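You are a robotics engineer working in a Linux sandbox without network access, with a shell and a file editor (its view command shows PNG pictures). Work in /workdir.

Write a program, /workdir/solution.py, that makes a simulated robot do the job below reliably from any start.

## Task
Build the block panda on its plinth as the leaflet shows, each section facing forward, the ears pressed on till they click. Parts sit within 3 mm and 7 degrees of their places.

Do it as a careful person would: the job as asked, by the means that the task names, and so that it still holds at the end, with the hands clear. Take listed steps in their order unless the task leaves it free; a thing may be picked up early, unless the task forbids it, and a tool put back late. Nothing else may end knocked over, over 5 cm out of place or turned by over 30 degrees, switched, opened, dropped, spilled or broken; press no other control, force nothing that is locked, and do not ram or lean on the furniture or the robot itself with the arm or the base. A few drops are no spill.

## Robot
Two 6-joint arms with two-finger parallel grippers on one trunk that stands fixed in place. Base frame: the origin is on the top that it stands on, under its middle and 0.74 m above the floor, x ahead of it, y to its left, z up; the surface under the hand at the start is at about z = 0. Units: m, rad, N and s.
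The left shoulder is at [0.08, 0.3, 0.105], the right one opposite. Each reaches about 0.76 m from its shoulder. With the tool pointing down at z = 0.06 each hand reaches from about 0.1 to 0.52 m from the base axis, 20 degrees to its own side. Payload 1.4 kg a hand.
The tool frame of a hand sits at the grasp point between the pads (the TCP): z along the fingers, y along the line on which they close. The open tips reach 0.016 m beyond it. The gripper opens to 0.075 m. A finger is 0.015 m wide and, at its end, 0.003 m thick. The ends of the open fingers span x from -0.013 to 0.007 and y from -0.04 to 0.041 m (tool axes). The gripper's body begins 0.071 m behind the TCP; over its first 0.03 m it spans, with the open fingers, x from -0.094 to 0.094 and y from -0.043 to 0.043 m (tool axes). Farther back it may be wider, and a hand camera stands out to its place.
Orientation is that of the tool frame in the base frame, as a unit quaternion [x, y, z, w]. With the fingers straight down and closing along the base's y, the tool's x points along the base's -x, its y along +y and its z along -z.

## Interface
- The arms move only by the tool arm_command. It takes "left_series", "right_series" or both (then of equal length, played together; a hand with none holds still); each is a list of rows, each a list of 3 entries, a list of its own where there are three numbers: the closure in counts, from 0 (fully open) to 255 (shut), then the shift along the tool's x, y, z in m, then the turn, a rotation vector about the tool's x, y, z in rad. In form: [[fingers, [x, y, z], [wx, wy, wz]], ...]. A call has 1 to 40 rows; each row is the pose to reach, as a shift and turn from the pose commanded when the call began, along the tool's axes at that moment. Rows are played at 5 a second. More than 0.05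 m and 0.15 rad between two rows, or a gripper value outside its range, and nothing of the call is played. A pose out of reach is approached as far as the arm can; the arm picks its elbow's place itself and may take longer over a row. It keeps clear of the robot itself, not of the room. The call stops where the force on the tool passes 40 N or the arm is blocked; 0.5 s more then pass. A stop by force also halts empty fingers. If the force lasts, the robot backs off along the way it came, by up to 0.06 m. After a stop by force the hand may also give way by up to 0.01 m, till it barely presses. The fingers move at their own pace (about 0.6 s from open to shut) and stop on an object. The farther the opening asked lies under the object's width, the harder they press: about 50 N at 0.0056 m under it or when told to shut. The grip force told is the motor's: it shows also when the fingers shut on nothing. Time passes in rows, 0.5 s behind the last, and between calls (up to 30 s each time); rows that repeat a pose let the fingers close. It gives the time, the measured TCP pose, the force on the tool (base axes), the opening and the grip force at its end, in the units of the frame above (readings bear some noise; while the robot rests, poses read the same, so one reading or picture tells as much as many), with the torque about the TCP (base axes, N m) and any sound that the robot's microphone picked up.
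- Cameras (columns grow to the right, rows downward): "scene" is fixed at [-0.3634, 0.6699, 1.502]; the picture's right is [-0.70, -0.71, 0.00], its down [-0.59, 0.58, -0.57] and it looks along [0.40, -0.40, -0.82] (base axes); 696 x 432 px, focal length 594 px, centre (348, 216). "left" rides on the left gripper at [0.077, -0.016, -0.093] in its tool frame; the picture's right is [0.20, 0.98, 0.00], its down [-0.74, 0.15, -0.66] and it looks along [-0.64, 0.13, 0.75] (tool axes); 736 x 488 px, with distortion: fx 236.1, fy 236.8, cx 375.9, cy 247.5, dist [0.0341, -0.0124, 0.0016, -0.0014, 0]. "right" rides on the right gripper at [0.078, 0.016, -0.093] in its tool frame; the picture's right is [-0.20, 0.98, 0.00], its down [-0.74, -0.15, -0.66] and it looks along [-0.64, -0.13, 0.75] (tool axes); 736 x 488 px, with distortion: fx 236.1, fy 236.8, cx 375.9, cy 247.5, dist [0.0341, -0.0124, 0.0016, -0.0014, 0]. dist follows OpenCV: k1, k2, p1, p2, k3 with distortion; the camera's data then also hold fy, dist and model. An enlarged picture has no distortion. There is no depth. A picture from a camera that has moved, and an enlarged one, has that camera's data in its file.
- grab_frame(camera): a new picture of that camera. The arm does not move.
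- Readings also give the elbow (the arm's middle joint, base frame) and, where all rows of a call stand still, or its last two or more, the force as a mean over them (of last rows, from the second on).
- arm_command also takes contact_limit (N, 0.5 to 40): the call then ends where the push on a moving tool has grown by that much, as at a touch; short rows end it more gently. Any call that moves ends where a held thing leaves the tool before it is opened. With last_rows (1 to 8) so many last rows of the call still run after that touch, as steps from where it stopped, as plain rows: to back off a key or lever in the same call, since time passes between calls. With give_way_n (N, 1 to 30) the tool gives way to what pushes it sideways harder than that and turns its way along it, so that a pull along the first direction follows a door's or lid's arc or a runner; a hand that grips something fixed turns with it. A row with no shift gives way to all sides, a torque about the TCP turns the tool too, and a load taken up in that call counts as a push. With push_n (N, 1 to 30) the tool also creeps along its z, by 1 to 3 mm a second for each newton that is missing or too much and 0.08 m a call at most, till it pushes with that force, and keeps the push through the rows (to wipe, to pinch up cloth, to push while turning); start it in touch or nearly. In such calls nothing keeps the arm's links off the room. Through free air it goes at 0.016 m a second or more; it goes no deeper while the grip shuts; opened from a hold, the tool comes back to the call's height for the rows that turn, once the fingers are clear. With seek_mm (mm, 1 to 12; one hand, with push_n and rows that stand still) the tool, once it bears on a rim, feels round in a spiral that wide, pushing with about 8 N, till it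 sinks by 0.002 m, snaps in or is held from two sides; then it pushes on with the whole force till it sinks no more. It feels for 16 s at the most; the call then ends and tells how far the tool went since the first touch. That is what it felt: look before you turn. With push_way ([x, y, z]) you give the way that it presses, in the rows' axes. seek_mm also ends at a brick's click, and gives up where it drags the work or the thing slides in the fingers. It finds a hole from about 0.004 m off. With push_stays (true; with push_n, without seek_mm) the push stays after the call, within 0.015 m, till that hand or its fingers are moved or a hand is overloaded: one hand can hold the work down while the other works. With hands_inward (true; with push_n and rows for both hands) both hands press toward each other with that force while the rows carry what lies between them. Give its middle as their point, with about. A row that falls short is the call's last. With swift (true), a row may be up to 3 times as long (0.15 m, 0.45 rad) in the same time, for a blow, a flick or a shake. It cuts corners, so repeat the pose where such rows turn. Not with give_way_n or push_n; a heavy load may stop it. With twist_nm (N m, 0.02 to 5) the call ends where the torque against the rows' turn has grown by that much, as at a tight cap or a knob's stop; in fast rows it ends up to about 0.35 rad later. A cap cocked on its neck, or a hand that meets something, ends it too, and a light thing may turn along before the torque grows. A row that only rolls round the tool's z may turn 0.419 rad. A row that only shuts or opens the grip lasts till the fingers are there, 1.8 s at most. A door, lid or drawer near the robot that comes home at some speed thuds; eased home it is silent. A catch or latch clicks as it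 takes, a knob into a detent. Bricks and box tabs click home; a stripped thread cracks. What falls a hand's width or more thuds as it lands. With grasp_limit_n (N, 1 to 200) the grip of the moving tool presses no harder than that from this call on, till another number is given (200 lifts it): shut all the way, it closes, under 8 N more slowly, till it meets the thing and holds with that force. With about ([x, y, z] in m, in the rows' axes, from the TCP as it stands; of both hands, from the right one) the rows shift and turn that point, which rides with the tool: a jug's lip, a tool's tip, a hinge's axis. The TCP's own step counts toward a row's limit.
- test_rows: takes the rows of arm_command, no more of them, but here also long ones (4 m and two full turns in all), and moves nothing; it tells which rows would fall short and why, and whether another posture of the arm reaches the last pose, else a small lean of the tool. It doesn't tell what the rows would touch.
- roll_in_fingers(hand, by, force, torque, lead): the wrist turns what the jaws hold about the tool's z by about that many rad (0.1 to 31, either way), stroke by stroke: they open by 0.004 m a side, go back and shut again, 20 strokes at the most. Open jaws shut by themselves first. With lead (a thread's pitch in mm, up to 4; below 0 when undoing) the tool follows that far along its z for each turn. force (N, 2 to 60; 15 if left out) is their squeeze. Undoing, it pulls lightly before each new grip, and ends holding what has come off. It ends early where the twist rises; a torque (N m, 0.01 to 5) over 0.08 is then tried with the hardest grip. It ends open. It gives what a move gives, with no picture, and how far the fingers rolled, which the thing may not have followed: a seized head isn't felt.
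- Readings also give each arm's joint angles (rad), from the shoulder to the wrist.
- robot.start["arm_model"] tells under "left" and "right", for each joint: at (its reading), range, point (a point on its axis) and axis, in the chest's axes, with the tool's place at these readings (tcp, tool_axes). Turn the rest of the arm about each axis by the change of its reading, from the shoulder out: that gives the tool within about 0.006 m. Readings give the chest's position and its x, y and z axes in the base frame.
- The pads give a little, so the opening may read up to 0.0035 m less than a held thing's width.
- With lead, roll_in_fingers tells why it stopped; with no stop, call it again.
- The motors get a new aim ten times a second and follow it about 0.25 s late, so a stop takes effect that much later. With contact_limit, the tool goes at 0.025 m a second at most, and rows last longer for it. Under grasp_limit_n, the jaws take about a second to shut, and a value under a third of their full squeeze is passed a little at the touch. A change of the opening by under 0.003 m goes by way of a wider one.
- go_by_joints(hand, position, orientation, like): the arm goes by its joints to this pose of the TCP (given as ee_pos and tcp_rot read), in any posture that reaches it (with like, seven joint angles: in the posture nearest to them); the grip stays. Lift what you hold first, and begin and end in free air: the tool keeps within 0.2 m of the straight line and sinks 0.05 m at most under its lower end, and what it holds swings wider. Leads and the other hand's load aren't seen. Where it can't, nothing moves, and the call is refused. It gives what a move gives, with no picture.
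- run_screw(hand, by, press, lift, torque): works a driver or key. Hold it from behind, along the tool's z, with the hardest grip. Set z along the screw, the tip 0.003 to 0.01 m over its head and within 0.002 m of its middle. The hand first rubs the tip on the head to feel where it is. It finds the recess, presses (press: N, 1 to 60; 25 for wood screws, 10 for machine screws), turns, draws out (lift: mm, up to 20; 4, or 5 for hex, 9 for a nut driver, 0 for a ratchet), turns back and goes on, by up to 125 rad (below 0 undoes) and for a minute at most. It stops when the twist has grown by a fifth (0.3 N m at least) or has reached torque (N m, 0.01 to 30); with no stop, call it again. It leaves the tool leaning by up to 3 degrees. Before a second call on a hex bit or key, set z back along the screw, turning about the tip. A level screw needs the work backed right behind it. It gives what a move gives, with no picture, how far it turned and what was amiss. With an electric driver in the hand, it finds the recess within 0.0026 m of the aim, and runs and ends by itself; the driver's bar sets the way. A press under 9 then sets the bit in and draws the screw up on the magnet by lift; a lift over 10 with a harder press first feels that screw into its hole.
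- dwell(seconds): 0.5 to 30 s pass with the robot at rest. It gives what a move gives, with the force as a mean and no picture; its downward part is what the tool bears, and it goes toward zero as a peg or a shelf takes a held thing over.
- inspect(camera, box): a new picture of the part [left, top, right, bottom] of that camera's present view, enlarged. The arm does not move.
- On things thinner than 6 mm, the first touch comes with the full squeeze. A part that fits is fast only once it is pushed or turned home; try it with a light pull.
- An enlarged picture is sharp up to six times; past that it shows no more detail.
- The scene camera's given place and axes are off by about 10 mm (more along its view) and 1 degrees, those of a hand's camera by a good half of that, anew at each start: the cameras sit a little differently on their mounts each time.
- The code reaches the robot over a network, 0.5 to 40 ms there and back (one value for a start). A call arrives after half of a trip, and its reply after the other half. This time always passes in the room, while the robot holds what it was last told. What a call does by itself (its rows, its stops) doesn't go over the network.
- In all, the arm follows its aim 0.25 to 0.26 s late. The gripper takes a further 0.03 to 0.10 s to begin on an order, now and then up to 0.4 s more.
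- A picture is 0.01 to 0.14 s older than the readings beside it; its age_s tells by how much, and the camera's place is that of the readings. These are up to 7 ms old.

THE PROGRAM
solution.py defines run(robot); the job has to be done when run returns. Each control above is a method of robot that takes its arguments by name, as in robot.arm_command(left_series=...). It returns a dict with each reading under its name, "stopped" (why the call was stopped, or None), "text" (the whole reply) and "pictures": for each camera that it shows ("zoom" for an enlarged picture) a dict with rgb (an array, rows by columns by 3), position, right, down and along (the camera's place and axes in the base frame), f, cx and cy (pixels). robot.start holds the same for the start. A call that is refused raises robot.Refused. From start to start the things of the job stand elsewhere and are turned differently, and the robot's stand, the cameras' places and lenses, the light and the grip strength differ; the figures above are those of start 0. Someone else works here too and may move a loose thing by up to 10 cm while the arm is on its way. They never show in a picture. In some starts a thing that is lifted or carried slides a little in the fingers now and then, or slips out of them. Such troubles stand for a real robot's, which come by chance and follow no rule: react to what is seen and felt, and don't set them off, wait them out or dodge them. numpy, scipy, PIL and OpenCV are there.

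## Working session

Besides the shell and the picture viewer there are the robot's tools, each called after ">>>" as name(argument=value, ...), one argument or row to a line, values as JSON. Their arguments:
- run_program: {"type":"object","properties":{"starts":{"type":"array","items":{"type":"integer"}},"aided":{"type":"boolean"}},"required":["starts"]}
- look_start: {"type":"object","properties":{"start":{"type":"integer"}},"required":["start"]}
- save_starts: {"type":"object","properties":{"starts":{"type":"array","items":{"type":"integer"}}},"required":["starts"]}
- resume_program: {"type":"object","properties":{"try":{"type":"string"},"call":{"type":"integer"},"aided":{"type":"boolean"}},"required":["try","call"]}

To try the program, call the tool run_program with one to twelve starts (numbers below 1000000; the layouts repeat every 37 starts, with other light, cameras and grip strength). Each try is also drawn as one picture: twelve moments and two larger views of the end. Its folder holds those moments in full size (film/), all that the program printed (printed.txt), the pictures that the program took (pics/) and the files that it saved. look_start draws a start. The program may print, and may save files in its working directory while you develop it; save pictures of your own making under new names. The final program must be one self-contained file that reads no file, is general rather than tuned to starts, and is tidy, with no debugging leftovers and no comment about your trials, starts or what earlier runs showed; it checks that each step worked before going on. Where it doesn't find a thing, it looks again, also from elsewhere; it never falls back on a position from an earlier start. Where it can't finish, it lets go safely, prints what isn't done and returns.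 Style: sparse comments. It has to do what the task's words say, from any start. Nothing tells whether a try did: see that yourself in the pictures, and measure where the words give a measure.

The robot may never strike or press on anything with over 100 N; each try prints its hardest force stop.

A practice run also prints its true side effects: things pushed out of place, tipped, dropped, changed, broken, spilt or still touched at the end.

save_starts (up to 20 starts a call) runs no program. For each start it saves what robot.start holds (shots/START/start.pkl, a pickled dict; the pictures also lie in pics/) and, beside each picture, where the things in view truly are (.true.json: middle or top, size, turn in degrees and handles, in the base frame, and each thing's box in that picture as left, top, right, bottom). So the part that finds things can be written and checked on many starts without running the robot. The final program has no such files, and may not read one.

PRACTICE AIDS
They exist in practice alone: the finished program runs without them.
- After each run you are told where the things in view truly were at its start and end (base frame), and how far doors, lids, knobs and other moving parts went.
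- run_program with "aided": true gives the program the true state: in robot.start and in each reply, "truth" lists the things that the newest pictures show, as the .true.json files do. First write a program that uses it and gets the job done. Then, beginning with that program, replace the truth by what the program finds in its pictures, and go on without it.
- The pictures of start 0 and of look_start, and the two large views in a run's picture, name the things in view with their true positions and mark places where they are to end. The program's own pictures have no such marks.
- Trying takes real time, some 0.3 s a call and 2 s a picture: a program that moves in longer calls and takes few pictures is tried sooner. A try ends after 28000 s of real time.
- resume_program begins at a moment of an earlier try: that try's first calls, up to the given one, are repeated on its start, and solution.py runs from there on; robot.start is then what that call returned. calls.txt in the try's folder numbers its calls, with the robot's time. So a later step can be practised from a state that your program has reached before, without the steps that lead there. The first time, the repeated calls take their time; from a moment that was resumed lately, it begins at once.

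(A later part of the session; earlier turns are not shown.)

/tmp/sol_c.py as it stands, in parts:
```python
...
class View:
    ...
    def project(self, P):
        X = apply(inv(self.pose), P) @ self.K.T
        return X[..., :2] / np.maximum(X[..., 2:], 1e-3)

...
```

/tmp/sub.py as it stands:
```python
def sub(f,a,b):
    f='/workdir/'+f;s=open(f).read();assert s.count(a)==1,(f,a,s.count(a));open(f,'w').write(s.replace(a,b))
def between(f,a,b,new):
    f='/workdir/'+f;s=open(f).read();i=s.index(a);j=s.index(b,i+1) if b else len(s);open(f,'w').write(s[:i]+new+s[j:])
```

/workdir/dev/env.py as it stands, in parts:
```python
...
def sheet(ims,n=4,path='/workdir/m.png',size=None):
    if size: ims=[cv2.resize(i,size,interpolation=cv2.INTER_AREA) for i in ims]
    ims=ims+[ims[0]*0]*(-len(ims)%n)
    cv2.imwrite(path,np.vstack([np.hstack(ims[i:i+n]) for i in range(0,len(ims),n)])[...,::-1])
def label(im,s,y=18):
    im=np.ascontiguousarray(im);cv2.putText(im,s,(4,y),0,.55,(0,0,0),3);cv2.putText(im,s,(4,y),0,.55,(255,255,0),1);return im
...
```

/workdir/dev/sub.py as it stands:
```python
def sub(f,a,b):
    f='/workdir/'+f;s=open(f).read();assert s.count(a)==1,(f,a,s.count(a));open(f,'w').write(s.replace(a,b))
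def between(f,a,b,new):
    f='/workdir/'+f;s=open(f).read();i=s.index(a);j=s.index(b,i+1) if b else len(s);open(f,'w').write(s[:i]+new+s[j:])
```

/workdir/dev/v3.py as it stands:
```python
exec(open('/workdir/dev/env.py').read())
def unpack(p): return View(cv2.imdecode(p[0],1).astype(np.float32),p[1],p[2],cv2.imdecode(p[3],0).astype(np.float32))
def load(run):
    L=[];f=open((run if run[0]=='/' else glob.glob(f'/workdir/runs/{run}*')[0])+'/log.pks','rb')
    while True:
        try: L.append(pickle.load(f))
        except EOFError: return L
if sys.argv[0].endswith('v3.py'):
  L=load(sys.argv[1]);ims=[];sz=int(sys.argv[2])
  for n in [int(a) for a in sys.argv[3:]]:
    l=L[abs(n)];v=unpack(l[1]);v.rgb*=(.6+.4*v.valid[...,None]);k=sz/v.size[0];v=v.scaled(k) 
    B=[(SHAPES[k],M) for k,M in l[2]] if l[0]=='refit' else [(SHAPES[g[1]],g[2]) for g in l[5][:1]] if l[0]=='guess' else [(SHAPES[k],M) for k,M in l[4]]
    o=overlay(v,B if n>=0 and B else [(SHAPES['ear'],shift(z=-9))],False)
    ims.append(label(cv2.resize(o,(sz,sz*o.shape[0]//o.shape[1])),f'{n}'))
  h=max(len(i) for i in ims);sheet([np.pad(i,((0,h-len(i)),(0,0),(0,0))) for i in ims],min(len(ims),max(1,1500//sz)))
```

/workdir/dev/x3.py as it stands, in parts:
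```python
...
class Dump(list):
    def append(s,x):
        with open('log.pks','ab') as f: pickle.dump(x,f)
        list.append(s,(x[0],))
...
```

>>> run_program(
  starts=[20,21,22,23,24,25],
  aided=false,
)

```text
start 20: the program ran to its end; ended at 127 s after 69 calls; force stops 0; side effects: none; picture: runs/029_start20/film.png
truly, at the start (base frame, m): weighted plinth middle [0.307, -0.047, 0.023], turned 154.0 degrees; hip section middle [0.239, 0.115, 0.026], turned -168.0 degrees; belly section middle [0.465, -0.146, 0.029], turned -88.0 degrees; panda arm middle [0.129, 0.226, 0.027], turned -121.0 degrees; panda leg middle [0.603, 0.253, 0.014], turned -104.0 degrees; panda foot middle [0.367, 0.096, 0.021], turned 152.0 degrees; panda arm middle [0.526, -0.404, 0.027], turned 164.0 degrees; panda leg middle [0.255, -0.21, 0.023], turned 22.0 degrees; panda foot middle [0.383, -0.208, 0.021], turned -20.0 degrees; shoulder section middle [0.453, 0.245, 0.026], turned -90.0 degrees; panda scarf middle [0.268, -0.356, 0.023], turned 80.0 degrees; snout section middle [0.325, 0.285, 0.026], turned 20.0 degrees; eye section middle [0.445, -0.36, 0.026], turned -90.0 degrees; head top middle [0.345, -0.36, 0.023], turned -90.0 degrees; panda ear middle [0.253, 0.19, 0.021], turned -134.0 degrees; panda ear middle [0.318, -0.188, 0.021], turned 160.0 degrees
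truly, at the end (base frame, m): weighted plinth middle [0.307, -0.047, 0.023], turned 154.0 degrees; hip section middle [0.239, 0.115, 0.026], turned -168.0 degrees; belly section middle [0.465, -0.146, 0.029], turned -88.0 degrees; panda arm middle [0.129, 0.226, 0.027], turned -121.0 degrees; panda leg middle [0.603, 0.253, 0.014], turned -104.0 degrees; panda foot middle [0.367, 0.096, 0.021], turned 152.0 degrees; panda arm middle [0.526, -0.404, 0.027], turned 164.0 degrees; panda leg middle [0.255, -0.21, 0.023], turned 22.0 degrees; panda foot middle [0.383, -0.208, 0.021], turned -20.0 degrees; shoulder section middle [0.453, 0.245, 0.026], turned -90.0 degrees; panda scarf middle [0.268, -0.356, 0.023], turned 80.0 degrees; snout section middle [0.325, 0.285, 0.026], turned 20.0 degrees; eye section middle [0.445, -0.36, 0.026], turned -90.0 degrees; head top middle [0.345, -0.36, 0.023], turned -90.0 degrees; panda ear middle [0.253, 0.19, 0.021], turned -134.0 degrees; panda ear middle [0.318, -0.188, 0.021], turned 160.0 degrees
Not done, because min() iterable argument is empty. Not put on: hip, belly, arm, arm, leg, leg, foot, foot, shoulder, scarf, snout, eyes, head, ear, ear.
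real 241 calls 69

start 21: the program ran to its end; ended at 129 s after 79 calls; force stops 0; side effects: none; picture: runs/029_start21/film.png
truly, at the start (base frame, m): weighted plinth middle [0.344, -0.01, 0.022], turned -179.0 degrees; hip section middle [0.343, 0.141, 0.026], turned 102.0 degrees; belly section middle [0.328, -0.165, 0.029], turned -100.0 degrees; panda arm middle [0.203, 0.046, 0.036], turned 0.0 degrees; panda leg middle [0.44, 0.16, 0.023], turned -90.0 degrees; panda foot middle [0.482, 0.08, 0.021], turned -83.0 degrees; panda arm middle [0.282, 0.165, 0.036], turned -158.0 degrees; panda leg middle [0.43, -0.138, 0.023], turned -4.0 degrees; panda foot middle [0.218, -0.05, 0.021], turned 5.0 degrees; shoulder section middle [0.409, 0.318, 0.026], turned -114.0 degrees; panda scarf middle [0.239, -0.329, 0.023], turned 75.0 degrees; snout section middle [0.623, 0.302, 0.017], turned 78.0 degrees; eye section middle [0.441, -0.271, 0.026], turned -156.0 degrees; head top middle [0.338, -0.356, 0.023], turned -178.0 degrees; panda ear middle [0.305, 0.345, 0.021], turned 179.0 degrees; panda ear middle [0.167, -0.206, 0.012], turned 101.0 degrees
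truly, at the end (base frame, m): weighted plinth middle [0.344, -0.01, 0.022], turned -179.0 degrees; hip section middle [0.343, 0.141, 0.026], turned 102.0 degrees; belly section middle [0.328, -0.165, 0.029], turned -100.0 degrees; panda arm middle [0.203, 0.046, 0.036], turned 0.0 degrees; panda leg middle [0.44, 0.16, 0.023], turned -90.0 degrees; panda foot middle [0.482, 0.08, 0.021], turned -83.0 degrees; panda arm middle [0.282, 0.165, 0.036], turned -158.0 degrees; panda leg middle [0.43, -0.138, 0.023], turned -4.0 degrees; panda foot middle [0.218, -0.05, 0.021], turned 5.0 degrees; shoulder section middle [0.409, 0.318, 0.026], turned -114.0 degrees; panda scarf middle [0.239, -0.329, 0.023], turned 75.0 degrees; snout section middle [0.623, 0.302, 0.017], turned 78.0 degrees; eye section middle [0.441, -0.271, 0.026], turned -156.0 degrees; head top middle [0.338, -0.356, 0.023], turned -178.0 degrees; panda ear middle [0.305, 0.345, 0.021], turned 179.0 degrees; panda ear middle [0.167, -0.206, 0.012], turned 101.0 degrees
Not done, because min() iterable argument is empty. Not put on: hip, belly, arm, arm, leg, leg, foot, foot, shoulder, scarf, snout, eyes, head, ear, ear.
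real 238 calls 79

start 22: the program ran to its end; ended at 120 s after 72 calls; force stops 0; side effects: none; picture: runs/029_start22/film.png
truly, at the start (base frame, m): weighted plinth middle [0.365, 0.055, 0.022], turned -90.0 degrees; hip section middle [0.125, -0.117, 0.017], turned 98.0 degrees; belly section middle [0.618, -0.235, 0.02], turned 20.0 degrees; panda arm middle [0.474, 0.16, 0.036], turned -163.0 degrees; panda foot middle [0.25, 0.268, 0.021], turned 119.0 degrees; panda arm middle [0.239, -0.067, 0.036], turned -111.0 degrees; panda leg middle [0.241, -0.005, 0.023], turned 80.0 degrees; panda foot middle [0.477, 0.06, 0.021], turned 72.0 degrees; shoulder section middle [0.453, 0.345, 0.026], turned -90.0 degrees; panda scarf middle [0.269, -0.226, 0.023], turned 103.0 degrees; snout section middle [0.35, 0.37, 0.026], turned -90.0 degrees; eye section middle [0.452, -0.221, 0.026], turned 99.0 degrees; head top middle [0.348, -0.178, 0.023], turned -81.0 degrees; panda ear middle [0.282, 0.397, 0.021], turned 93.0 degrees; green project board middle [0.345, 0.055, 0.007], turned -90.0 degrees; panda leaflet middle [0.626, 0.11, 0.133], turned -90.0 degrees
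truly, at the end (base frame, m): weighted plinth middle [0.365, 0.055, 0.022], turned -90.0 degrees; hip section middle [0.125, -0.117, 0.017], turned 98.0 degrees; belly section middle [0.618, -0.235, 0.02], turned 20.0 degrees; panda arm middle [0.474, 0.16, 0.036], turned -163.0 degrees; panda leg middle [0.237, 0.157, 0.023], turned 50.0 degrees; panda foot middle [0.25, 0.268, 0.021], turned 119.0 degrees; panda arm middle [0.239, -0.067, 0.036], turned -111.0 degrees; panda leg middle [0.241, -0.005, 0.023], turned 80.0 degrees; panda foot middle [0.477, 0.06, 0.021], turned 72.0 degrees; shoulder section middle [0.453, 0.345, 0.026], turned -90.0 degrees; panda scarf middle [0.269, -0.226, 0.023], turned 103.0 degrees; snout section middle [0.35, 0.37, 0.026], turned -90.0 degrees; eye section middle [0.452, -0.221, 0.026], turned 99.0 degrees; head top middle [0.348, -0.178, 0.023], turned -81.0 degrees; panda ear middle [0.282, 0.397, 0.021], turned 93.0 degrees; panda ear middle [0.24, 0.057, 0.021], turned -149.0 degrees
Not done, because min() iterable argument is empty. Not put on: hip, belly, arm, arm, leg, leg, foot, foot, shoulder, scarf, snout, eyes, head, ear, ear.
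real 229 calls 72

start 23: the program ran to its end; ended at 102 s after 63 calls; force stops 0; side effects: none; picture: runs/029_start23/film.png
truly, at the start (base frame, m): weighted plinth middle [0.365, 0.005, 0.022], turned -90.0 degrees; hip section middle [0.312, 0.196, 0.026], turned 175.0 degrees; belly section middle [0.459, -0.187, 0.029], turned 11.0 degrees; panda arm middle [0.537, 0.337, 0.027], turned 160.0 degrees; panda leg middle [0.248, 0.029, 0.023], turned 87.0 degrees; panda foot middle [0.22, 0.147, 0.021], turned -48.0 degrees; panda arm middle [0.356, 0.136, 0.036], turned -76.0 degrees; panda foot middle [0.149, 0.057, 0.012], turned -57.0 degrees; shoulder section middle [0.462, 0.229, 0.026], turned -87.0 degrees; panda scarf middle [0.117, -0.043, 0.014], turned 83.0 degrees; snout section middle [0.369, 0.361, 0.026], turned -150.0 degrees; eye section middle [0.437, -0.341, 0.026], turned 153.0 degrees; head top middle [0.345, -0.31, 0.023], turned -90.0 degrees; panda ear middle [0.256, 0.308, 0.021], turned -127.0 degrees; panda ear middle [0.426, -0.268, 0.021], turned -14.0 degrees; green project board middle [0.345, 0.005, 0.007], turned -90.0 degrees
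truly, at the end (base frame, m): weighted plinth middle [0.365, 0.005, 0.022], turned -90.0 degrees; hip section middle [0.312, 0.196, 0.026], turned 175.0 degrees; belly section middle [0.459, -0.187, 0.029], turned 11.0 degrees; panda arm middle [0.537, 0.337, 0.027], turned 160.0 degrees; panda leg middle [0.248, 0.029, 0.023], turned 87.0 degrees; panda foot middle [0.22, 0.147, 0.021], turned -48.0 degrees; panda arm middle [0.356, 0.136, 0.036], turned -76.0 degrees; panda leg middle [0.261, -0.213, 0.023], turned 106.0 degrees; panda foot middle [0.149, 0.057, 0.012], turned -57.0 degrees; shoulder section middle [0.462, 0.229, 0.026], turned -87.0 degrees; panda scarf middle [0.117, -0.043, 0.014], turned 83.0 degrees; snout section middle [0.369, 0.361, 0.026], turned -150.0 degrees; eye section middle [0.437, -0.341, 0.026], turned 153.0 degrees; head top middle [0.345, -0.31, 0.023], turned -90.0 degrees; panda ear middle [0.256, 0.308, 0.021], turned -127.0 degrees; panda ear middle [0.426, -0.268, 0.021], turned -14.0 degrees
Not done, because min() iterable argument is empty. Not put on: hip, belly, arm, arm, leg, leg, foot, foot, shoulder, scarf, snout, eyes, head, ear, ear.
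real 204 calls 63

start 24: the program ran to its end; ended at 152 s after 81 calls; force stops 0; side effects: none; picture: runs/029_start24/film.png
truly, at the start (base frame, m): weighted plinth middle [0.405, 0.262, 0.022], turned -1.0 degrees; hip section middle [0.156, 0.666, 0.017], turned 105.0 degrees; belly section middle [0.454, 0.116, 0.029], turned -90.0 degrees; panda arm middle [0.262, 0.557, 0.036], turned 58.0 degrees; panda leg middle [0.123, 0.442, 0.014], turned 99.0 degrees; panda foot middle [0.267, 0.365, 0.021], turned -179.0 degrees; panda arm middle [0.09, 0.114, 0.027], turned 46.0 degrees; panda foot middle [0.493, 0.368, 0.021], turned -178.0 degrees; shoulder section middle [0.379, 0.759, 0.017], turned -177.0 degrees; panda scarf middle [0.371, 0.138, 0.023], turned -2.0 degrees; snout section middle [0.418, 0.579, 0.026], turned -157.0 degrees; eye section middle [0.457, -0.038, 0.026], turned 137.0 degrees; head top middle [0.332, 0.001, 0.023], turned -167.0 degrees; panda ear middle [0.478, 0.44, 0.021], turned 78.0 degrees; panda ear middle [0.249, 0.048, 0.021], turned -173.0 degrees; green project board middle [0.359, 0.291, 0.007], turned -90.0 degrees
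truly, at the end (base frame, m): weighted plinth middle [0.405, 0.262, 0.022], turned -1.0 degrees; hip section middle [0.156, 0.666, 0.017], turned 105.0 degrees; belly section middle [0.454, 0.116, 0.029], turned -90.0 degrees; panda arm middle [0.262, 0.557, 0.036], turned 58.0 degrees; panda leg middle [0.123, 0.442, 0.014], turned 99.0 degrees; panda foot middle [0.267, 0.365, 0.021], turned -179.0 degrees; panda arm middle [0.09, 0.114, 0.027], turned 46.0 degrees; panda leg middle [0.164, 0.229, 0.014], turned 177.0 degrees; panda foot middle [0.493, 0.368, 0.021], turned -178.0 degrees; shoulder section middle [0.379, 0.759, 0.017], turned -177.0 degrees; panda scarf middle [0.371, 0.138, 0.023], turned -2.0 degrees; snout section middle [0.418, 0.579, 0.026], turned -157.0 degrees; eye section middle [0.457, -0.038, 0.026], turned 137.0 degrees; head top middle [0.332, 0.001, 0.023], turned -167.0 degrees; panda ear middle [0.478, 0.44, 0.021], turned 78.0 degrees; green project board middle [0.359, 0.291, 0.007], turned -90.0 degrees
Not done, because min() iterable argument is empty. Not put on: hip, belly, arm, arm, leg, leg, foot, foot, shoulder, scarf, snout, eyes, head, ear, ear.
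real 260 calls 81

start 25: the program ran to its end; ended at 129 s after 75 calls; force stops 0; side effects: none; picture: runs/029_start25/film.png
truly, at the start (base frame, m): weighted plinth middle [0.386, 0.106, 0.022], turned 77.0 degrees; hip section middle [0.136, 0.003, 0.017], turned -115.0 degrees; belly section middle [0.321, -0.135, 0.029], turned -177.0 degrees; panda arm middle [0.15, 0.087, 0.027], turned 108.0 degrees; panda leg middle [0.247, 0.185, 0.023], turned 117.0 degrees; panda foot middle [0.288, 0.329, 0.021], turned -57.0 degrees; panda arm middle [0.234, -0.197, 0.036], turned 70.0 degrees; panda leg middle [0.026, -0.097, 0.014], turned 139.0 degrees; panda foot middle [0.246, 0.033, 0.021], turned -51.0 degrees; shoulder section middle [0.463, 0.33, 0.026], turned -92.0 degrees; panda scarf middle [0.234, -0.344, 0.023], turned 133.0 degrees; snout section middle [0.35, 0.32, 0.026], turned -90.0 degrees; eye section middle [0.448, -0.336, 0.026], turned 133.0 degrees; head top middle [0.336, -0.33, 0.023], turned 96.0 degrees; panda ear middle [0.243, 0.255, 0.021], turned 140.0 degrees; panda ear middle [0.236, -0.066, 0.021], turned -82.0 degrees
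truly, at the end (base frame, m): weighted plinth middle [0.386, 0.106, 0.022], turned 77.0 degrees; hip section middle [0.136, 0.003, 0.017], turned -115.0 degrees; belly section middle [0.321, -0.135, 0.029], turned -177.0 degrees; panda arm middle [0.15, 0.087, 0.027], turned 108.0 degrees; panda leg middle [0.247, 0.185, 0.023], turned 117.0 degrees; panda foot middle [0.288, 0.329, 0.021], turned -57.0 degrees; panda leg middle [0.026, -0.097, 0.014], turned 139.0 degrees; panda foot middle [0.246, 0.033, 0.021], turned -51.0 degrees; shoulder section middle [0.463, 0.33, 0.026], turned -92.0 degrees; panda scarf middle [0.234, -0.344, 0.023], turned 133.0 degrees; snout section middle [0.35, 0.32, 0.026], turned -90.0 degrees; eye section middle [0.448, -0.336, 0.026], turned 133.0 degrees; head top middle [0.336, -0.33, 0.023], turned 96.0 degrees; panda ear middle [0.243, 0.255, 0.021], turned 140.0 degrees; panda ear middle [0.236, -0.066, 0.021], turned -82.0 degrees; red t-shirt middle [0.315, 0.699, 0.024], its own corners (two of the hem, then the upper outer ends) [[0.345, 0.706, 0.001], [0.323, 0.718, 0.001], [0.266, 0.675, 0.001], [0.331, 0.779, 0.007]], the middle of its top edge [0.316, 0.638, 0.01], 23% lying open
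Not done, because min() iterable argument is empty. Not put on: hip, belly, arm, arm, leg, leg, foot, foot, shoulder, scarf, snout, eyes, head, ear, ear.
real 245 calls 75
```

```bash
cd /workdir; grep -n "def compare" -A16 dev/x2.py; cat dev/lay.py; tail -5 runs/029_start20/detail.txt | cut -c1-200; grep -c ADMIT runs/029_*/detail.txt; cat solution.py | head -3
```

```text
24:def compare(room):
25-    T=[true_pose(t) for t in layout(start_no()%37) if t['name'] in NAMES];out=[];E=[]
26-    for t in room.things:
27-        k,M=min(T,key=lambda a:norm(apply(a[1],SHAPES[a[0]].middle)-t.middle()));d=min([offset(M@W,t.pose) for W in [HERE]+[HALF_TURN]*(k in SYMMETRIC)],key=lambda d:norm(d[3:]))
28-        if k!=t.kind or norm(d[:3])>.02 or norm(d[3:])>6*DEG: out.append((t.kind,k,t.middle().round(2).tolist(),fmt(d).round().tolist()))
29-        else: E.append(fmt(d))
30-    print('n',len(room.things),'max err',abs(np.array(E)).max(0).round(1),'bad',out)
31-def run(robot):
32-    open('detail.txt','w');t0=time.time()
33-    arms=[Arm(robot,h) for h in HANDS];room=Room()
34-    for a,b in zip(arms,arms[::-1]): a.other=b
35-    S=Sight(room,arms,Planner(room,arms))
36-    try:
37-        S.survey()
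38-        compare(room);print('views',sum(l[0]=='frame' for l in LOG),'real %.0f'%(time.time()-t0),S.missing(),[(a.offsets/DEG).round(1) for a in arms])
39-        for s in S.sightings: say(s.arm.hand,s.thing.kind,fmt(offset(s.thing.pose,s.arm.camera(s.reading)@s.relative)))
40-    except Exception: traceback.print_exc(file=sys.stdout)
def layout(st):
    L={}
    for f in sorted(glob.glob(f'/workdir/shots/{st}/pics/*.true.json')):
        for t in json.load(open(f))['things']: L[(t['name'],tuple(t['centre'][:2]))]=t
    return list(L.values())
 guess 59 1.9s tipped [0.37 0.1 ] [('foot', -9885, [1.05, 0.92, 0.58]), ('foot', -12221, [1.05, 0.91, 0.31])]
ADMIT foot [0.361 0.097 0.02 ] 1802 
second look foot 671
  play l 24  err [ 0.3  0.4 -0.8 -0.5  0.2 -0.1] F [ 2.  1. -0.] gap 75.0  
travel 5.3s left [0.31 0.59 0.26] [ 0.3  0.4 -0.8 -0.5  0.2 -0.1]
runs/029_start20/detail.txt:18
runs/029_start21/detail.txt:17
runs/029_start22/detail.txt:20
runs/029_start23/detail.txt:16
runs/029_start24/detail.txt:19
runs/029_start25/detail.txt:19
LAST=15;RESUME=None;exec(open('/workdir/dev/env.py').read());exec(open('/workdir/dev/x3.py').read())
```

```bash
cd /workdir; python - <<'EOF'
exec(open('/workdir/dev/sub.py').read())
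sub('dev/x2.py',"out=[];E=[]\n","out=[];E=[]\n    if not T: return print('n',len(room.things))\n")
EOF
grep -n "def compare" -A3 dev/x2.py
```

```text
24:def compare(room):
25-    T=[true_pose(t) for t in layout(start_no()%37) if t['name'] in NAMES];out=[];E=[]
26-    if not T: return print('n',len(room.things))
27-    for t in room.things:
```

>>> save_starts(
  starts=[20,21,22,23,24,25],
)

```text
shots/20: start.pkl, pics/000_scene.true.json, pics/000_right.true.json, pics/000_left.true.json
shots/21: start.pkl, pics/000_scene.true.json, pics/000_right.true.json, pics/000_left.true.json
shots/22: start.pkl, pics/000_scene.true.json, pics/000_right.true.json, pics/000_left.true.json
shots/23: start.pkl, pics/000_scene.true.json, pics/000_right.true.json, pics/000_left.true.json
shots/24: start.pkl, pics/000_scene.true.json, pics/000_right.true.json, pics/000_left.true.json
shots/25: start.pkl, pics/000_scene.true.json, pics/000_right.true.json, pics/000_left.true.json
```

>>> run_program(
  starts=[20,21,22,23,24,25],
  aided=false,
)

```text
start 20: the program ran to its end; ended at 888 s after 480 calls; force stops 0; side effects: none; picture: runs/031_start20/film.png
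truly, at the start (base frame, m): weighted plinth middle [0.307, -0.047, 0.023], turned 154.0 degrees; hip section middle [0.239, 0.115, 0.026], turned -168.0 degrees; belly section middle [0.465, -0.146, 0.029], turned -88.0 degrees; panda arm middle [0.129, 0.226, 0.027], turned -121.0 degrees; panda leg middle [0.603, 0.253, 0.014], turned -104.0 degrees; panda foot middle [0.367, 0.096, 0.021], turned 152.0 degrees; panda arm middle [0.526, -0.404, 0.027], turned 164.0 degrees; panda leg middle [0.255, -0.21, 0.023], turned 22.0 degrees; panda foot middle [0.383, -0.208, 0.021], turned -20.0 degrees; shoulder section middle [0.453, 0.245, 0.026], turned -90.0 degrees; panda scarf middle [0.268, -0.356, 0.023], turned 80.0 degrees; snout section middle [0.325, 0.285, 0.026], turned 20.0 degrees; eye section middle [0.445, -0.36, 0.026], turned -90.0 degrees; head top middle [0.345, -0.36, 0.023], turned -90.0 degrees; panda ear middle [0.253, 0.19, 0.021], turned -134.0 degrees; panda ear middle [0.318, -0.188, 0.021], turned 160.0 degrees
truly, at the end (base frame, m): weighted plinth middle [0.307, -0.047, 0.022], turned 154.0 degrees; hip section middle [0.292, -0.08, 0.042], turned 154.0 degrees; belly section middle [0.294, -0.077, 0.069], turned 154.0 degrees; panda arm middle [0.246, -0.049, 0.054], turned 154.0 degrees; panda leg middle [0.297, -0.017, 0.04], turned 153.0 degrees; panda foot middle [0.347, -0.023, 0.056], turned 155.0 degrees; panda arm middle [0.345, -0.097, 0.052], turned 154.0 degrees; panda leg middle [0.339, -0.037, 0.039], turned 153.0 degrees; panda foot middle [0.304, -0.002, 0.056], turned 155.0 degrees; shoulder section middle [0.293, -0.081, 0.096], turned -26.0 degrees; panda scarf middle [0.295, -0.077, 0.117], turned 155.0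 degrees; snout section middle [0.297, -0.072, 0.138], turned 155.0 degrees; eye section middle [0.295, -0.076, 0.162], turned 155.0 degrees; head top middle [0.295, -0.075, 0.183], turned 154.0 degrees; panda ear middle [0.265, -0.065, 0.2], turned 155.0 degrees; panda ear middle [0.322, -0.093, 0.2], turned 154.0 degrees
n 16 max err [6.6 6.9 2.6 0.3 0.8 0.7] bad []
survey views 14 real 218
Step 2: a part has been moved.
Step 4: a part has been moved.
audit 0.0 0.6 1.0 0.4 0.5 0.6 0.6 1.1 0.7 1.0 1.4 1.5 1.9 1.8 1.8 1.7
audit 0.0 0.6 1.0 0.2 0.3 0.5 0.6 0.9 0.6 1.1 1.6 1.8 2.2 2.2 2.5 2.1
audit 0.0 0.7 1.3 0.5 0.2 0.4 0.3 0.9 0.5 1.3 0.9 0.4 0.7 0.9 0.9 0.8
The panda is built.
real 1650 calls 480

start 21: the program ran to its end; ended at 823 s after 415 calls; force stops 0; side effects: none; picture: runs/031_start21/film.png
truly, at the start (base frame, m): weighted plinth middle [0.344, -0.01, 0.022], turned -179.0 degrees; hip section middle [0.343, 0.141, 0.026], turned 102.0 degrees; belly section middle [0.328, -0.165, 0.029], turned -100.0 degrees; panda arm middle [0.203, 0.046, 0.036], turned 0.0 degrees; panda leg middle [0.44, 0.16, 0.023], turned -90.0 degrees; panda foot middle [0.482, 0.08, 0.021], turned -83.0 degrees; panda arm middle [0.282, 0.165, 0.036], turned -158.0 degrees; panda leg middle [0.43, -0.138, 0.023], turned -4.0 degrees; panda foot middle [0.218, -0.05, 0.021], turned 5.0 degrees; shoulder section middle [0.409, 0.318, 0.026], turned -114.0 degrees; panda scarf middle [0.239, -0.329, 0.023], turned 75.0 degrees; snout section middle [0.623, 0.302, 0.017], turned 78.0 degrees; eye section middle [0.441, -0.271, 0.026], turned -156.0 degrees; head top middle [0.338, -0.356, 0.023], turned -178.0 degrees; panda ear middle [0.305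, 0.345, 0.021], turned 179.0 degrees; panda ear middle [0.167, -0.206, 0.012], turned 101.0 degrees
truly, at the end (base frame, m): weighted plinth middle [0.344, -0.01, 0.022], turned -179.0 degrees; hip section middle [0.345, -0.046, 0.042], turned 1.0 degrees; belly section middle [0.345, -0.041, 0.069], turned -179.0 degrees; panda arm middle [0.4, -0.036, 0.052], turned -179.0 degrees; panda leg middle [0.367, 0.013, 0.039], turned -179.0 degrees; panda foot middle [0.367, 0.029, 0.055], turned -179.0 degrees; panda arm middle [0.29, -0.039, 0.052], turned -179.0 degrees; panda leg middle [0.32, 0.012, 0.039], turned -179.0 degrees; panda foot middle [0.32, 0.029, 0.055], turned -179.0 degrees; shoulder section middle [0.345, -0.046, 0.096], turned -179.0 degrees; panda scarf middle [0.345, -0.042, 0.117], turned -179.0 degrees; snout section middle [0.344, -0.039, 0.138], turned -179.0 degrees; eye section middle [0.345, -0.043, 0.162], turned -179.0 degrees; head top middle [0.345, -0.043, 0.183], turned -179.0 degrees; panda ear middle [0.377, -0.047, 0.199], turned -179.0 degrees; panda ear middle [0.313, -0.048, 0.199], turned -178.0 degrees
n 16 max err [ 8.5 12.2  3.   0.4  0.5  1.7] bad []
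survey views 20 real 229
audit 0.0 0.8 1.2 0.3 0.9 0.6 0.1 1.2 0.3 1.3 1.9 2.0 2.0 2.3 2.2 2.6
audit 0.0 0.3 0.2 0.1 0.9 0.8 0.2 1.2 0.3 0.2 0.3 0.9 1.4 1.3 1.8 1.0
The panda is built.
real 1528 calls 415

start 22: the program ran to its end; ended at 836 s after 413 calls; force stops 0; side effects: none; picture: runs/031_start22/film.png
truly, at the start (base frame, m): weighted plinth middle [0.365, 0.055, 0.022], turned -90.0 degrees; hip section middle [0.125, -0.117, 0.017], turned 98.0 degrees; belly section middle [0.618, -0.235, 0.02], turned 20.0 degrees; panda arm middle [0.474, 0.16, 0.036], turned -163.0 degrees; panda foot middle [0.25, 0.268, 0.021], turned 119.0 degrees; panda arm middle [0.239, -0.067, 0.036], turned -111.0 degrees; panda leg middle [0.241, -0.005, 0.023], turned 80.0 degrees; panda foot middle [0.477, 0.06, 0.021], turned 72.0 degrees; shoulder section middle [0.453, 0.345, 0.026], turned -90.0 degrees; panda scarf middle [0.269, -0.226, 0.023], turned 103.0 degrees; snout section middle [0.35, 0.37, 0.026], turned -90.0 degrees; eye section middle [0.452, -0.221, 0.026], turned 99.0 degrees; head top middle [0.348, -0.178, 0.023], turned -81.0 degrees; panda ear middle [0.282, 0.397, 0.021], turned 93.0 degrees; green project board middle [0.345, 0.055, 0.007], turned -90.0 degrees; panda leaflet middle [0.626, 0.11, 0.133], turned -90.0 degrees
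truly, at the end (base frame, m): weighted plinth middle [0.365, 0.055, 0.022], turned -90.0 degrees; hip section middle [0.401, 0.054, 0.042], turned 90.0 degrees; belly section middle [0.396, 0.054, 0.069], turned -90.0 degrees; panda arm middle [0.393, 0.0, 0.052], turned -90.0 degrees; panda leg middle [0.342, 0.078, 0.039], turned -90.0 degrees; panda foot middle [0.326, 0.032, 0.055], turned -89.0 degrees; panda arm middle [0.393, 0.11, 0.052], turned -90.0 degrees; panda leg middle [0.342, 0.032, 0.039], turned -90.0 degrees; panda foot middle [0.326, 0.079, 0.055], turned -91.0 degrees; shoulder section middle [0.4, 0.054, 0.096], turned 90.0 degrees; panda scarf middle [0.396, 0.055, 0.117], turned -90.0 degrees; snout section middle [0.392, 0.055, 0.138], turned -90.0 degrees; eye section middle [0.396, 0.055, 0.162], turned -90.0 degrees; head top middle [0.396, 0.055, 0.183], turned -91.0 degrees; panda ear middle [0.4, 0.087, 0.199], turned -91.0 degrees; panda ear middle [0.4, 0.023, 0.199], turned -91.0 degrees
n 16 max err [13.2 13.8  2.6  0.3  0.3  2. ] bad [('leg', 'foot', [0.24, 0.16, 0.02], [-15.0, -105.0, 1.0, -0.0, 0.0, -67.0]), ('ear', 'leg', [0.24, 0.06, 0.02], [-0.0, 68.0, -1.0, -0.0, 0.0, -47.0])]
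survey views 19 real 256
audit 0.0 0.2 0.5 0.4 0.5 0.4 0.3 0.6 0.9 0.5 0.8 1.2 1.4 1.7 1.5 1.8
audit 0.0 0.4 0.6 0.2 0.0 0.2 0.3 0.2 0.6 0.9 1.0 1.1 0.9 1.0 0.6 1.0
The panda is built.
real 1568 calls 413

start 23: the program ran to its end; ended at 911 s after 541 calls; force stops 0; side effects: none; picture: runs/031_start23/film.png
truly, at the start (base frame, m): weighted plinth middle [0.365, 0.005, 0.022], turned -90.0 degrees; hip section middle [0.312, 0.196, 0.026], turned 175.0 degrees; belly section middle [0.459, -0.187, 0.029], turned 11.0 degrees; panda arm middle [0.537, 0.337, 0.027], turned 160.0 degrees; panda leg middle [0.248, 0.029, 0.023], turned 87.0 degrees; panda foot middle [0.22, 0.147, 0.021], turned -48.0 degrees; panda arm middle [0.356, 0.136, 0.036], turned -76.0 degrees; panda foot middle [0.149, 0.057, 0.012], turned -57.0 degrees; shoulder section middle [0.462, 0.229, 0.026], turned -87.0 degrees; panda scarf middle [0.117, -0.043, 0.014], turned 83.0 degrees; snout section middle [0.369, 0.361, 0.026], turned -150.0 degrees; eye section middle [0.437, -0.341, 0.026], turned 153.0 degrees; head top middle [0.345, -0.31, 0.023], turned -90.0 degrees; panda ear middle [0.256, 0.308, 0.021], turned -127.0 degrees; panda ear middle [0.426, -0.268, 0.021], turned -14.0 degrees; green project board middle [0.345, 0.005, 0.007], turned -90.0 degrees
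truly, at the end (base frame, m): weighted plinth middle [0.365, 0.005, 0.022], turned -90.0 degrees; hip section middle [0.401, 0.005, 0.042], turned 90.0 degrees; belly section middle [0.397, 0.005, 0.069], turned -90.0 degrees; panda arm middle [0.393, -0.049, 0.052], turned -90.0 degrees; panda leg middle [0.342, 0.028, 0.039], turned -90.0 degrees; panda foot middle [0.326, 0.029, 0.055], turned -90.0 degrees; panda arm middle [0.393, 0.059, 0.052], turned -90.0 degrees; panda leg middle [0.342, -0.018, 0.039], turned -89.0 degrees; panda foot middle [0.326, -0.019, 0.055], turned -90.0 degrees; shoulder section middle [0.401, 0.005, 0.096], turned -90.0 degrees; panda scarf middle [0.397, 0.004, 0.117], turned -89.0 degrees; snout section middle [0.393, 0.004, 0.138], turned -89.0 degrees; eye section middle [0.398, 0.005, 0.162], turned -89.0 degrees; head top middle [0.398, 0.004, 0.183], turned -90.0 degrees; panda ear middle [0.402, -0.028, 0.199], turned -89.0 degrees; panda ear middle [0.402, 0.036, 0.199], turned 91.0 degrees
n 16 max err [6.3 4.8 3.9 0.4 1.  1. ] bad [('leg', 'head', [0.26, -0.21, 0.02], [-82.0, 95.0, 1.0, -1.0, -0.0, -164.0])]
survey views 16 real 225
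Step 11: the snout has slipped out of the fingers.
audit 0.0 0.1 0.3 0.7 1.1 0.3 0.5 0.7 0.4 0.3 0.6 1.1 1.4 1.8 2.3 2.0
audit 0.0 0.1 0.2 0.5 1.0 0.2 0.1 0.5 0.4 0.1 0.4 0.7 0.8 0.8 1.2 1.1
The panda is built.
real 1682 calls 541

start 24: the program ran to its end; ended at 968 s after 541 calls; force stops 0; side effects: none; picture: runs/031_start24/film.png
truly, at the start (base frame, m): weighted plinth middle [0.405, 0.262, 0.022], turned -1.0 degrees; hip section middle [0.156, 0.666, 0.017], turned 105.0 degrees; belly section middle [0.454, 0.116, 0.029], turned -90.0 degrees; panda arm middle [0.262, 0.557, 0.036], turned 58.0 degrees; panda leg middle [0.123, 0.442, 0.014], turned 99.0 degrees; panda foot middle [0.267, 0.365, 0.021], turned -179.0 degrees; panda arm middle [0.09, 0.114, 0.027], turned 46.0 degrees; panda foot middle [0.493, 0.368, 0.021], turned -178.0 degrees; shoulder section middle [0.379, 0.759, 0.017], turned -177.0 degrees; panda scarf middle [0.371, 0.138, 0.023], turned -2.0 degrees; snout section middle [0.418, 0.579, 0.026], turned -157.0 degrees; eye section middle [0.457, -0.038, 0.026], turned 137.0 degrees; head top middle [0.332, 0.001, 0.023], turned -167.0 degrees; panda ear middle [0.478, 0.44, 0.021], turned 78.0 degrees; panda ear middle [0.249, 0.048, 0.021], turned -173.0 degrees; green project board middle [0.359, 0.291, 0.007], turned -90.0 degrees
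truly, at the end (base frame, m): weighted plinth middle [0.405, 0.262, 0.022], turned -1.0 degrees; hip section middle [0.407, 0.298, 0.042], turned -1.0 degrees; belly section middle [0.407, 0.294, 0.069], turned -1.0 degrees; panda arm middle [0.351, 0.29, 0.052], turned -1.0 degrees; panda arm middle [0.461, 0.289, 0.052], turned -1.0 degrees; shoulder section middle [0.408, 0.298, 0.096], turned 179.0 degrees; panda scarf middle [0.408, 0.293, 0.117], turned -1.0 degrees; snout section middle [0.407, 0.289, 0.138], turned -1.0 degrees; eye section middle [0.407, 0.293, 0.162], turned -2.0 degrees; head top middle [0.407, 0.293, 0.183], turned -2.0 degrees; panda ear middle [0.439, 0.296, 0.199], turned -2.0 degrees; panda ear middle [0.375, 0.298, 0.199], turned 178.0 degrees; green project board middle [0.359, 0.291, 0.007], turned -90.0 degrees
n 16 max err [2.4 2.9 2.8 0.8 0.9 0.7] bad [('leg', 'arm', [0.16, 0.23, 0.01], [75.0, 112.0, 0.0, 0.0, 1.0, 131.0])]
survey views 28 real 309
Step 1: a part has been moved.
audit 0.0 0.4 0.8 0.2 0.3 0.3 0.1 0.2 0.3 1.3 1.7 2.1 2.6 3.1 2.9 3.1
audit 0.0 0.5 0.7 0.4 0.2 0.1 0.2 0.1 0.6 1.0 1.1 0.7 0.4 0.6 0.6 1.0
The panda is built.
real 1827 calls 541

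start 25: the program ran to its end; ended at 1026 s after 924 calls; force stops 0; side effects: none; picture: runs/031_start25/film.png
truly, at the start (base frame, m): weighted plinth middle [0.386, 0.106, 0.022], turned 77.0 degrees; hip section middle [0.136, 0.003, 0.017], turned -115.0 degrees; belly section middle [0.321, -0.135, 0.029], turned -177.0 degrees; panda arm middle [0.15, 0.087, 0.027], turned 108.0 degrees; panda leg middle [0.247, 0.185, 0.023], turned 117.0 degrees; panda foot middle [0.288, 0.329, 0.021], turned -57.0 degrees; panda arm middle [0.234, -0.197, 0.036], turned 70.0 degrees; panda leg middle [0.026, -0.097, 0.014], turned 139.0 degrees; panda foot middle [0.246, 0.033, 0.021], turned -51.0 degrees; shoulder section middle [0.463, 0.33, 0.026], turned -92.0 degrees; panda scarf middle [0.234, -0.344, 0.023], turned 133.0 degrees; snout section middle [0.35, 0.32, 0.026], turned -90.0 degrees; eye section middle [0.448, -0.336, 0.026], turned 133.0 degrees; head top middle [0.336, -0.33, 0.023], turned 96.0 degrees; panda ear middle [0.243, 0.255, 0.021], turned 140.0 degrees; panda ear middle [0.236, -0.066, 0.021], turned -82.0 degrees
truly, at the end (base frame, m): weighted plinth middle [0.386, 0.106, 0.022], turned 78.0 degrees; hip section middle [0.351, 0.114, 0.042], turned -102.0 degrees; belly section middle [0.355, 0.113, 0.069], turned 78.0 degrees; panda arm middle [0.347, 0.058, 0.052], turned 78.0 degrees; panda leg middle [0.404, 0.079, 0.039], turned 77.0 degrees; panda foot middle [0.429, 0.12, 0.055], turned 78.0 degrees; panda arm middle [0.37, 0.165, 0.052], turned 77.0 degrees; panda leg middle [0.414, 0.123, 0.039], turned 78.0 degrees; panda foot middle [0.42, 0.075, 0.055], turned 77.0 degrees; shoulder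 section middle [0.352, 0.113, 0.096], turned 78.0 degrees; panda scarf middle [0.355, 0.113, 0.117], turned 78.0 degrees; snout section middle [0.359, 0.112, 0.138], turned 79.0 degrees; eye section middle [0.354, 0.112, 0.162], turned 79.0 degrees; head top middle [0.355, 0.113, 0.183], turned 78.0 degrees; panda ear middle [0.357, 0.145, 0.199], turned 78.0 degrees; panda ear middle [0.344, 0.082, 0.199], turned -101.0 degrees
n 16 max err [15.3  4.4  3.8  0.7  0.4  1.5] bad []
survey views 15 real 212
Step 1: a part has been moved.
Step 1: a part has been moved.
Step 2: a part has been moved.
Step 6: the leg is not where it was.
Step 6: a part has been moved.
Step 10: a part has been moved.
Step 10: a part has been moved.
audit 0.0 0.8 1.2 0.8 0.1 0.5 0.1 1.0 0.3 1.3 1.5 1.4 1.6 2.0 1.8 2.3
audit 0.0 0.2 0.5 0.4 0.2 0.6 0.2 1.0 0.2 0.8 0.6 0.3 1.2 0.3 0.5 0.5
The panda is built.
real 2422 calls 924
```

```bash
cd /workdir; cp /tmp/sol_c.py solution.py; grep -E "STATE|TROUBLE|ADMIT|PLAN|second|forget" runs/031_start25/detail.txt | cut -c1-110 | awk '{printf "%s | ", $0} END {print ""}' | cut -c1-7000; grep -E "JOINT" runs/031_start24/detail.txt; grep AUDIT runs/031_start20/detail.txt | cut -c 200-420
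```

```text
ADMIT scarf [ 0.251 -0.347  0.02 ] 5089  | ADMIT head [ 0.353 -0.328  0.016] 5715  | ADMIT eyes [ 0.464 -0.332  0.018] 4154  | ADMIT belly [ 0.33  -0.127  0.022] 5962  | ADMIT arm [ 0.247 -0.193  0.036] 3208  | ADMIT arm [0.156 0.089 0.026] 4880  | ADMIT ear [ 0.247 -0.062  0.023] 1707  | ADMIT leg [0.251 0.19  0.017] 790  | ADMIT foot [0.255 0.038 0.02 ] 1343  | ADMIT snout [0.351 0.318 0.015] 6742  | ADMIT foot [0.295 0.327 0.02 ] 271  | ADMIT hip [0.148 0.002 0.014] 2488  | ADMIT leg [ 0.041 -0.097  0.011] 1237  | ADMIT shoulder [0.469 0.334 0.019] 9364  | ADMIT ear [0.25  0.256 0.021] 2199  | ADMIT foot [0.295 0.332 0.02 ] 841  | second look foot 271 | ADMIT leg [0.26  0.185 0.021] 2380  | second look leg 790 | ADMIT foot [0.297 0.332 0.02 ] 1378  | second look foot 841 | STATE call 66 built 1 t 108 108 | PLAN 0.1s ('hip', 'left', True, 0, 40, 'tilt', 24, 24) | ADMIT belly [ 0.332 -0.141  0.028] 26405  | TROUBLE a part has been moved | STATE call 70 built 1 t 117 117 | PLAN 0.7s ('hip', 'right', True, 0, 40, 'tilt', 29, 30) | TROUBLE a part has been moved | STATE call 78 built 1 t 132 132 | PLAN 1.0s ('hip', 'left', True, 0, 40, 'tilt', -1, 0) | STATE call 99 built 2 t 178 178 | PLAN 0.1s ('belly', 'left', True, 0, 48, 'tilt', 36, 36) | ADMIT eyes [ 0.468 -0.336  0.025] 3922  | TROUBLE a part has been moved | STATE call 104 built 2 t 186 186 | PLAN 0.1s ('belly', 'left', True, 0, 48, 'tilt', -12, -12) | STATE call 125 built 3 t 241 241 | PLAN 0.8s ('arm', 'right', True, 0, 32, 'tilt', 24, 23) | STATE call 144 built 4 t 283 283 | PLAN 0.2s ('arm', 'left', True, 0, 32, 'tilt', 30, 30) | STATE call 163 built 5 t 330 330 | PLAN 2.0s ('leg', 'left', True, 0, 32, 'tilt', 6, 6) | STATE call 182 built 6 t 360 360 | PLAN 26.8s ('leg', 'right', False, 0, 56, 'tilt',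 30, 30) | ADMIT leg [-0.    -0.162  0.012] 818  | TROUBLE the leg is not where it was | ADMIT leg [ 0.001 -0.172  0.015] 2031  | second look leg 818 | STATE call 243 built 6 t 395 395 | PLAN 76.9s ('leg', 'right', False, 0, 32, 'tilt', 11, 12) | TROUBLE a part has been moved | STATE call 292 built 6 t 416 416 | PLAN 413.8s ('leg', 'right', False, 2, 58, 'tilt', -5, -6) | STATE call 658 built 6 t 458 458 | PLAN 0.1s ('leg', 'left', True, 0, 32, 'tilt', 0, 0) | STATE call 677 built 7 t 495 495 | PLAN 0.3s ('foot', 'left', True, 0, 32, 'tilt', 14, 12) | STATE call 694 built 8 t 532 532 | PLAN 0.2s ('foot', 'left', True, 0, 24, 'tilt', 6, 6) | STATE call 711 built 9 t 566 566 | PLAN 0.1s ('shoulder', 'left', True, 0, 40, 'tilt', 18, 19) | STATE call 731 built 10 t 605 605 | PLAN 4.1s ('scarf', 'right', False, 0, 40, 'tilt', 6, 6) | ADMIT head [ 0.348 -0.332  0.014] 16806  | TROUBLE a part has been moved | STATE call 737 built 10 t 616 616 | PLAN 2.3s ('scarf', 'right', False, 0, 48, 'tilt', 0, 0) | ADMIT head [ 0.349 -0.332  0.015] 13683  | TROUBLE a part has been moved | STATE call 742 built 10 t 621 621 | PLAN 2.1s ('scarf', 'right', False, 0, 40, 'tilt', 30, 30) | STATE call 758 built 10 t 651 651 | PLAN 0.0s ('scarf', 'right', True, 0, 40, 'tilt', 28, 30) | STATE call 776 built 11 t 695 695 | PLAN 0.1s ('snout', 'left', True, 0, 56, 'tilt', 18, 17) | STATE call 796 built 12 t 744 744 | PLAN 1.3s ('eyes', 'right', False, 0, 48, 'tilt', 12, 12) | STATE call 812 built 12 t 773 773 | PLAN 0.1s ('eyes', 'right', True, 0, 48, 'tilt', 41, 42) | STATE call 834 built 13 t 812 812 | PLAN 1.2s ('head', 'right', False, 0, 48, 'tilt', 0, 0) | STATE call 849 built 13 t 836 836 | PLAN 0.0s ('head', 'right', True, 0, 48, 'tilt', 41, 42) | STATE call 868 built 14 t 870 870 | PLAN 0.2s ('ear',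 'right', True, 0, 24, 'tilt', 42, 42) | STATE call 886 built 15 t 906 906 | PLAN 0.1s ('ear', 'left', True, 0, 32, 'tilt', 24, 24) | STATE call 902 built 16 t 940 940 | 
JOINT 280 [array([-0.29,  0.01,  0.26]), array([-0.05, -0.3 ,  0.18])]
JOINT 285 [array([-0.26,  0.01,  0.26]), array([-0.03,  0.23,  0.22])]
,-0.4,0.0,-0.4 | sh -0.8,0.5,-0.0,-0.4 | sc -1.3,0.2,-0.0,-0.1 | sn -1.5,0.2,-0.0,-0.0 | ey -1.9,0.4,-0.0,0.0 | he -1.8,0.1,-0.1,-0.7 | ea -1.7,0.6,0.0,-1.2 | ea -1.6,-0.4,-0.2,-0.7
,-0.5,0.1,-0.2 | sh -1.0,0.2,-0.0,-0.1 | sc -1.6,-0.1,-0.0,0.4 | sn -1.8,-0.3,-0.0,0.8 | ey -2.1,-0.7,-0.0,0.8 | he -1.9,-1.1,-0.1,0.4 | ea -2.1,-1.2,-0.1,0.4 | ea -1.9,-0.9,-0.2,0.4
0.1,-0.1 | sh -0.9,0.9,0.0,0.1 | sc -0.5,0.7,0.0,0.6 | sn 0.2,0.4,0.0,0.8 | ey 0.7,0.0,-0.0,0.7 | he 0.9,-0.1,-0.0,0.3 | ea 0.9,-0.2,-0.0,-0.2 | ea 0.8,0.1,-0.1,0.4
```

View /workdir/runs/031_start25/film.png

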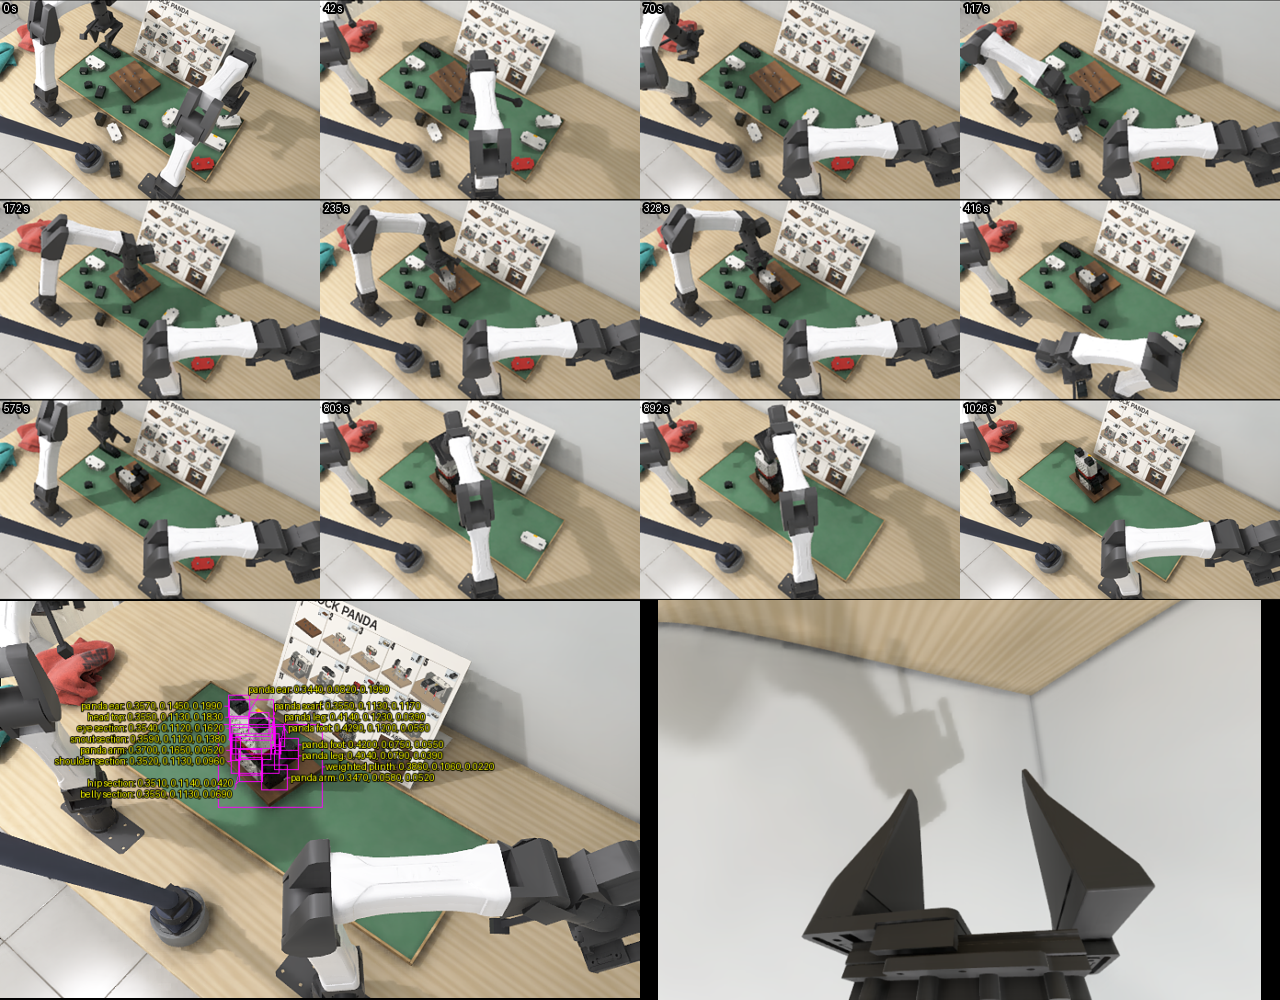

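```bash
cd /workdir; cat > dev/v8.py <<'EOF'
exec(open('/workdir/dev/v3.py').read().split("if sys.argv")[0])
ims=[]
for run in sys.argv[1:]:
    l=[l for l in load(run) if l[0]=='joint'][-1]
    for p in l[1]:
        v=unpack(p);im=((np.clip(v.rgb,0,255)/255)**.6*255).astype(np.uint8)
        up=v.project([0,.02,.2])-v.project([0,.02,0]);a=np.degrees(np.arctan2(up[0],-up[1]))
        ims.append(label(cv2.warpAffine(im,cv2.getRotationMatrix2D((300,300),a,1),(600,600))[40:560,80:520],run))
sheet(ims,len(ims))
EOF
python dev/v8.py 031_start24
```

```text
(no output)
```

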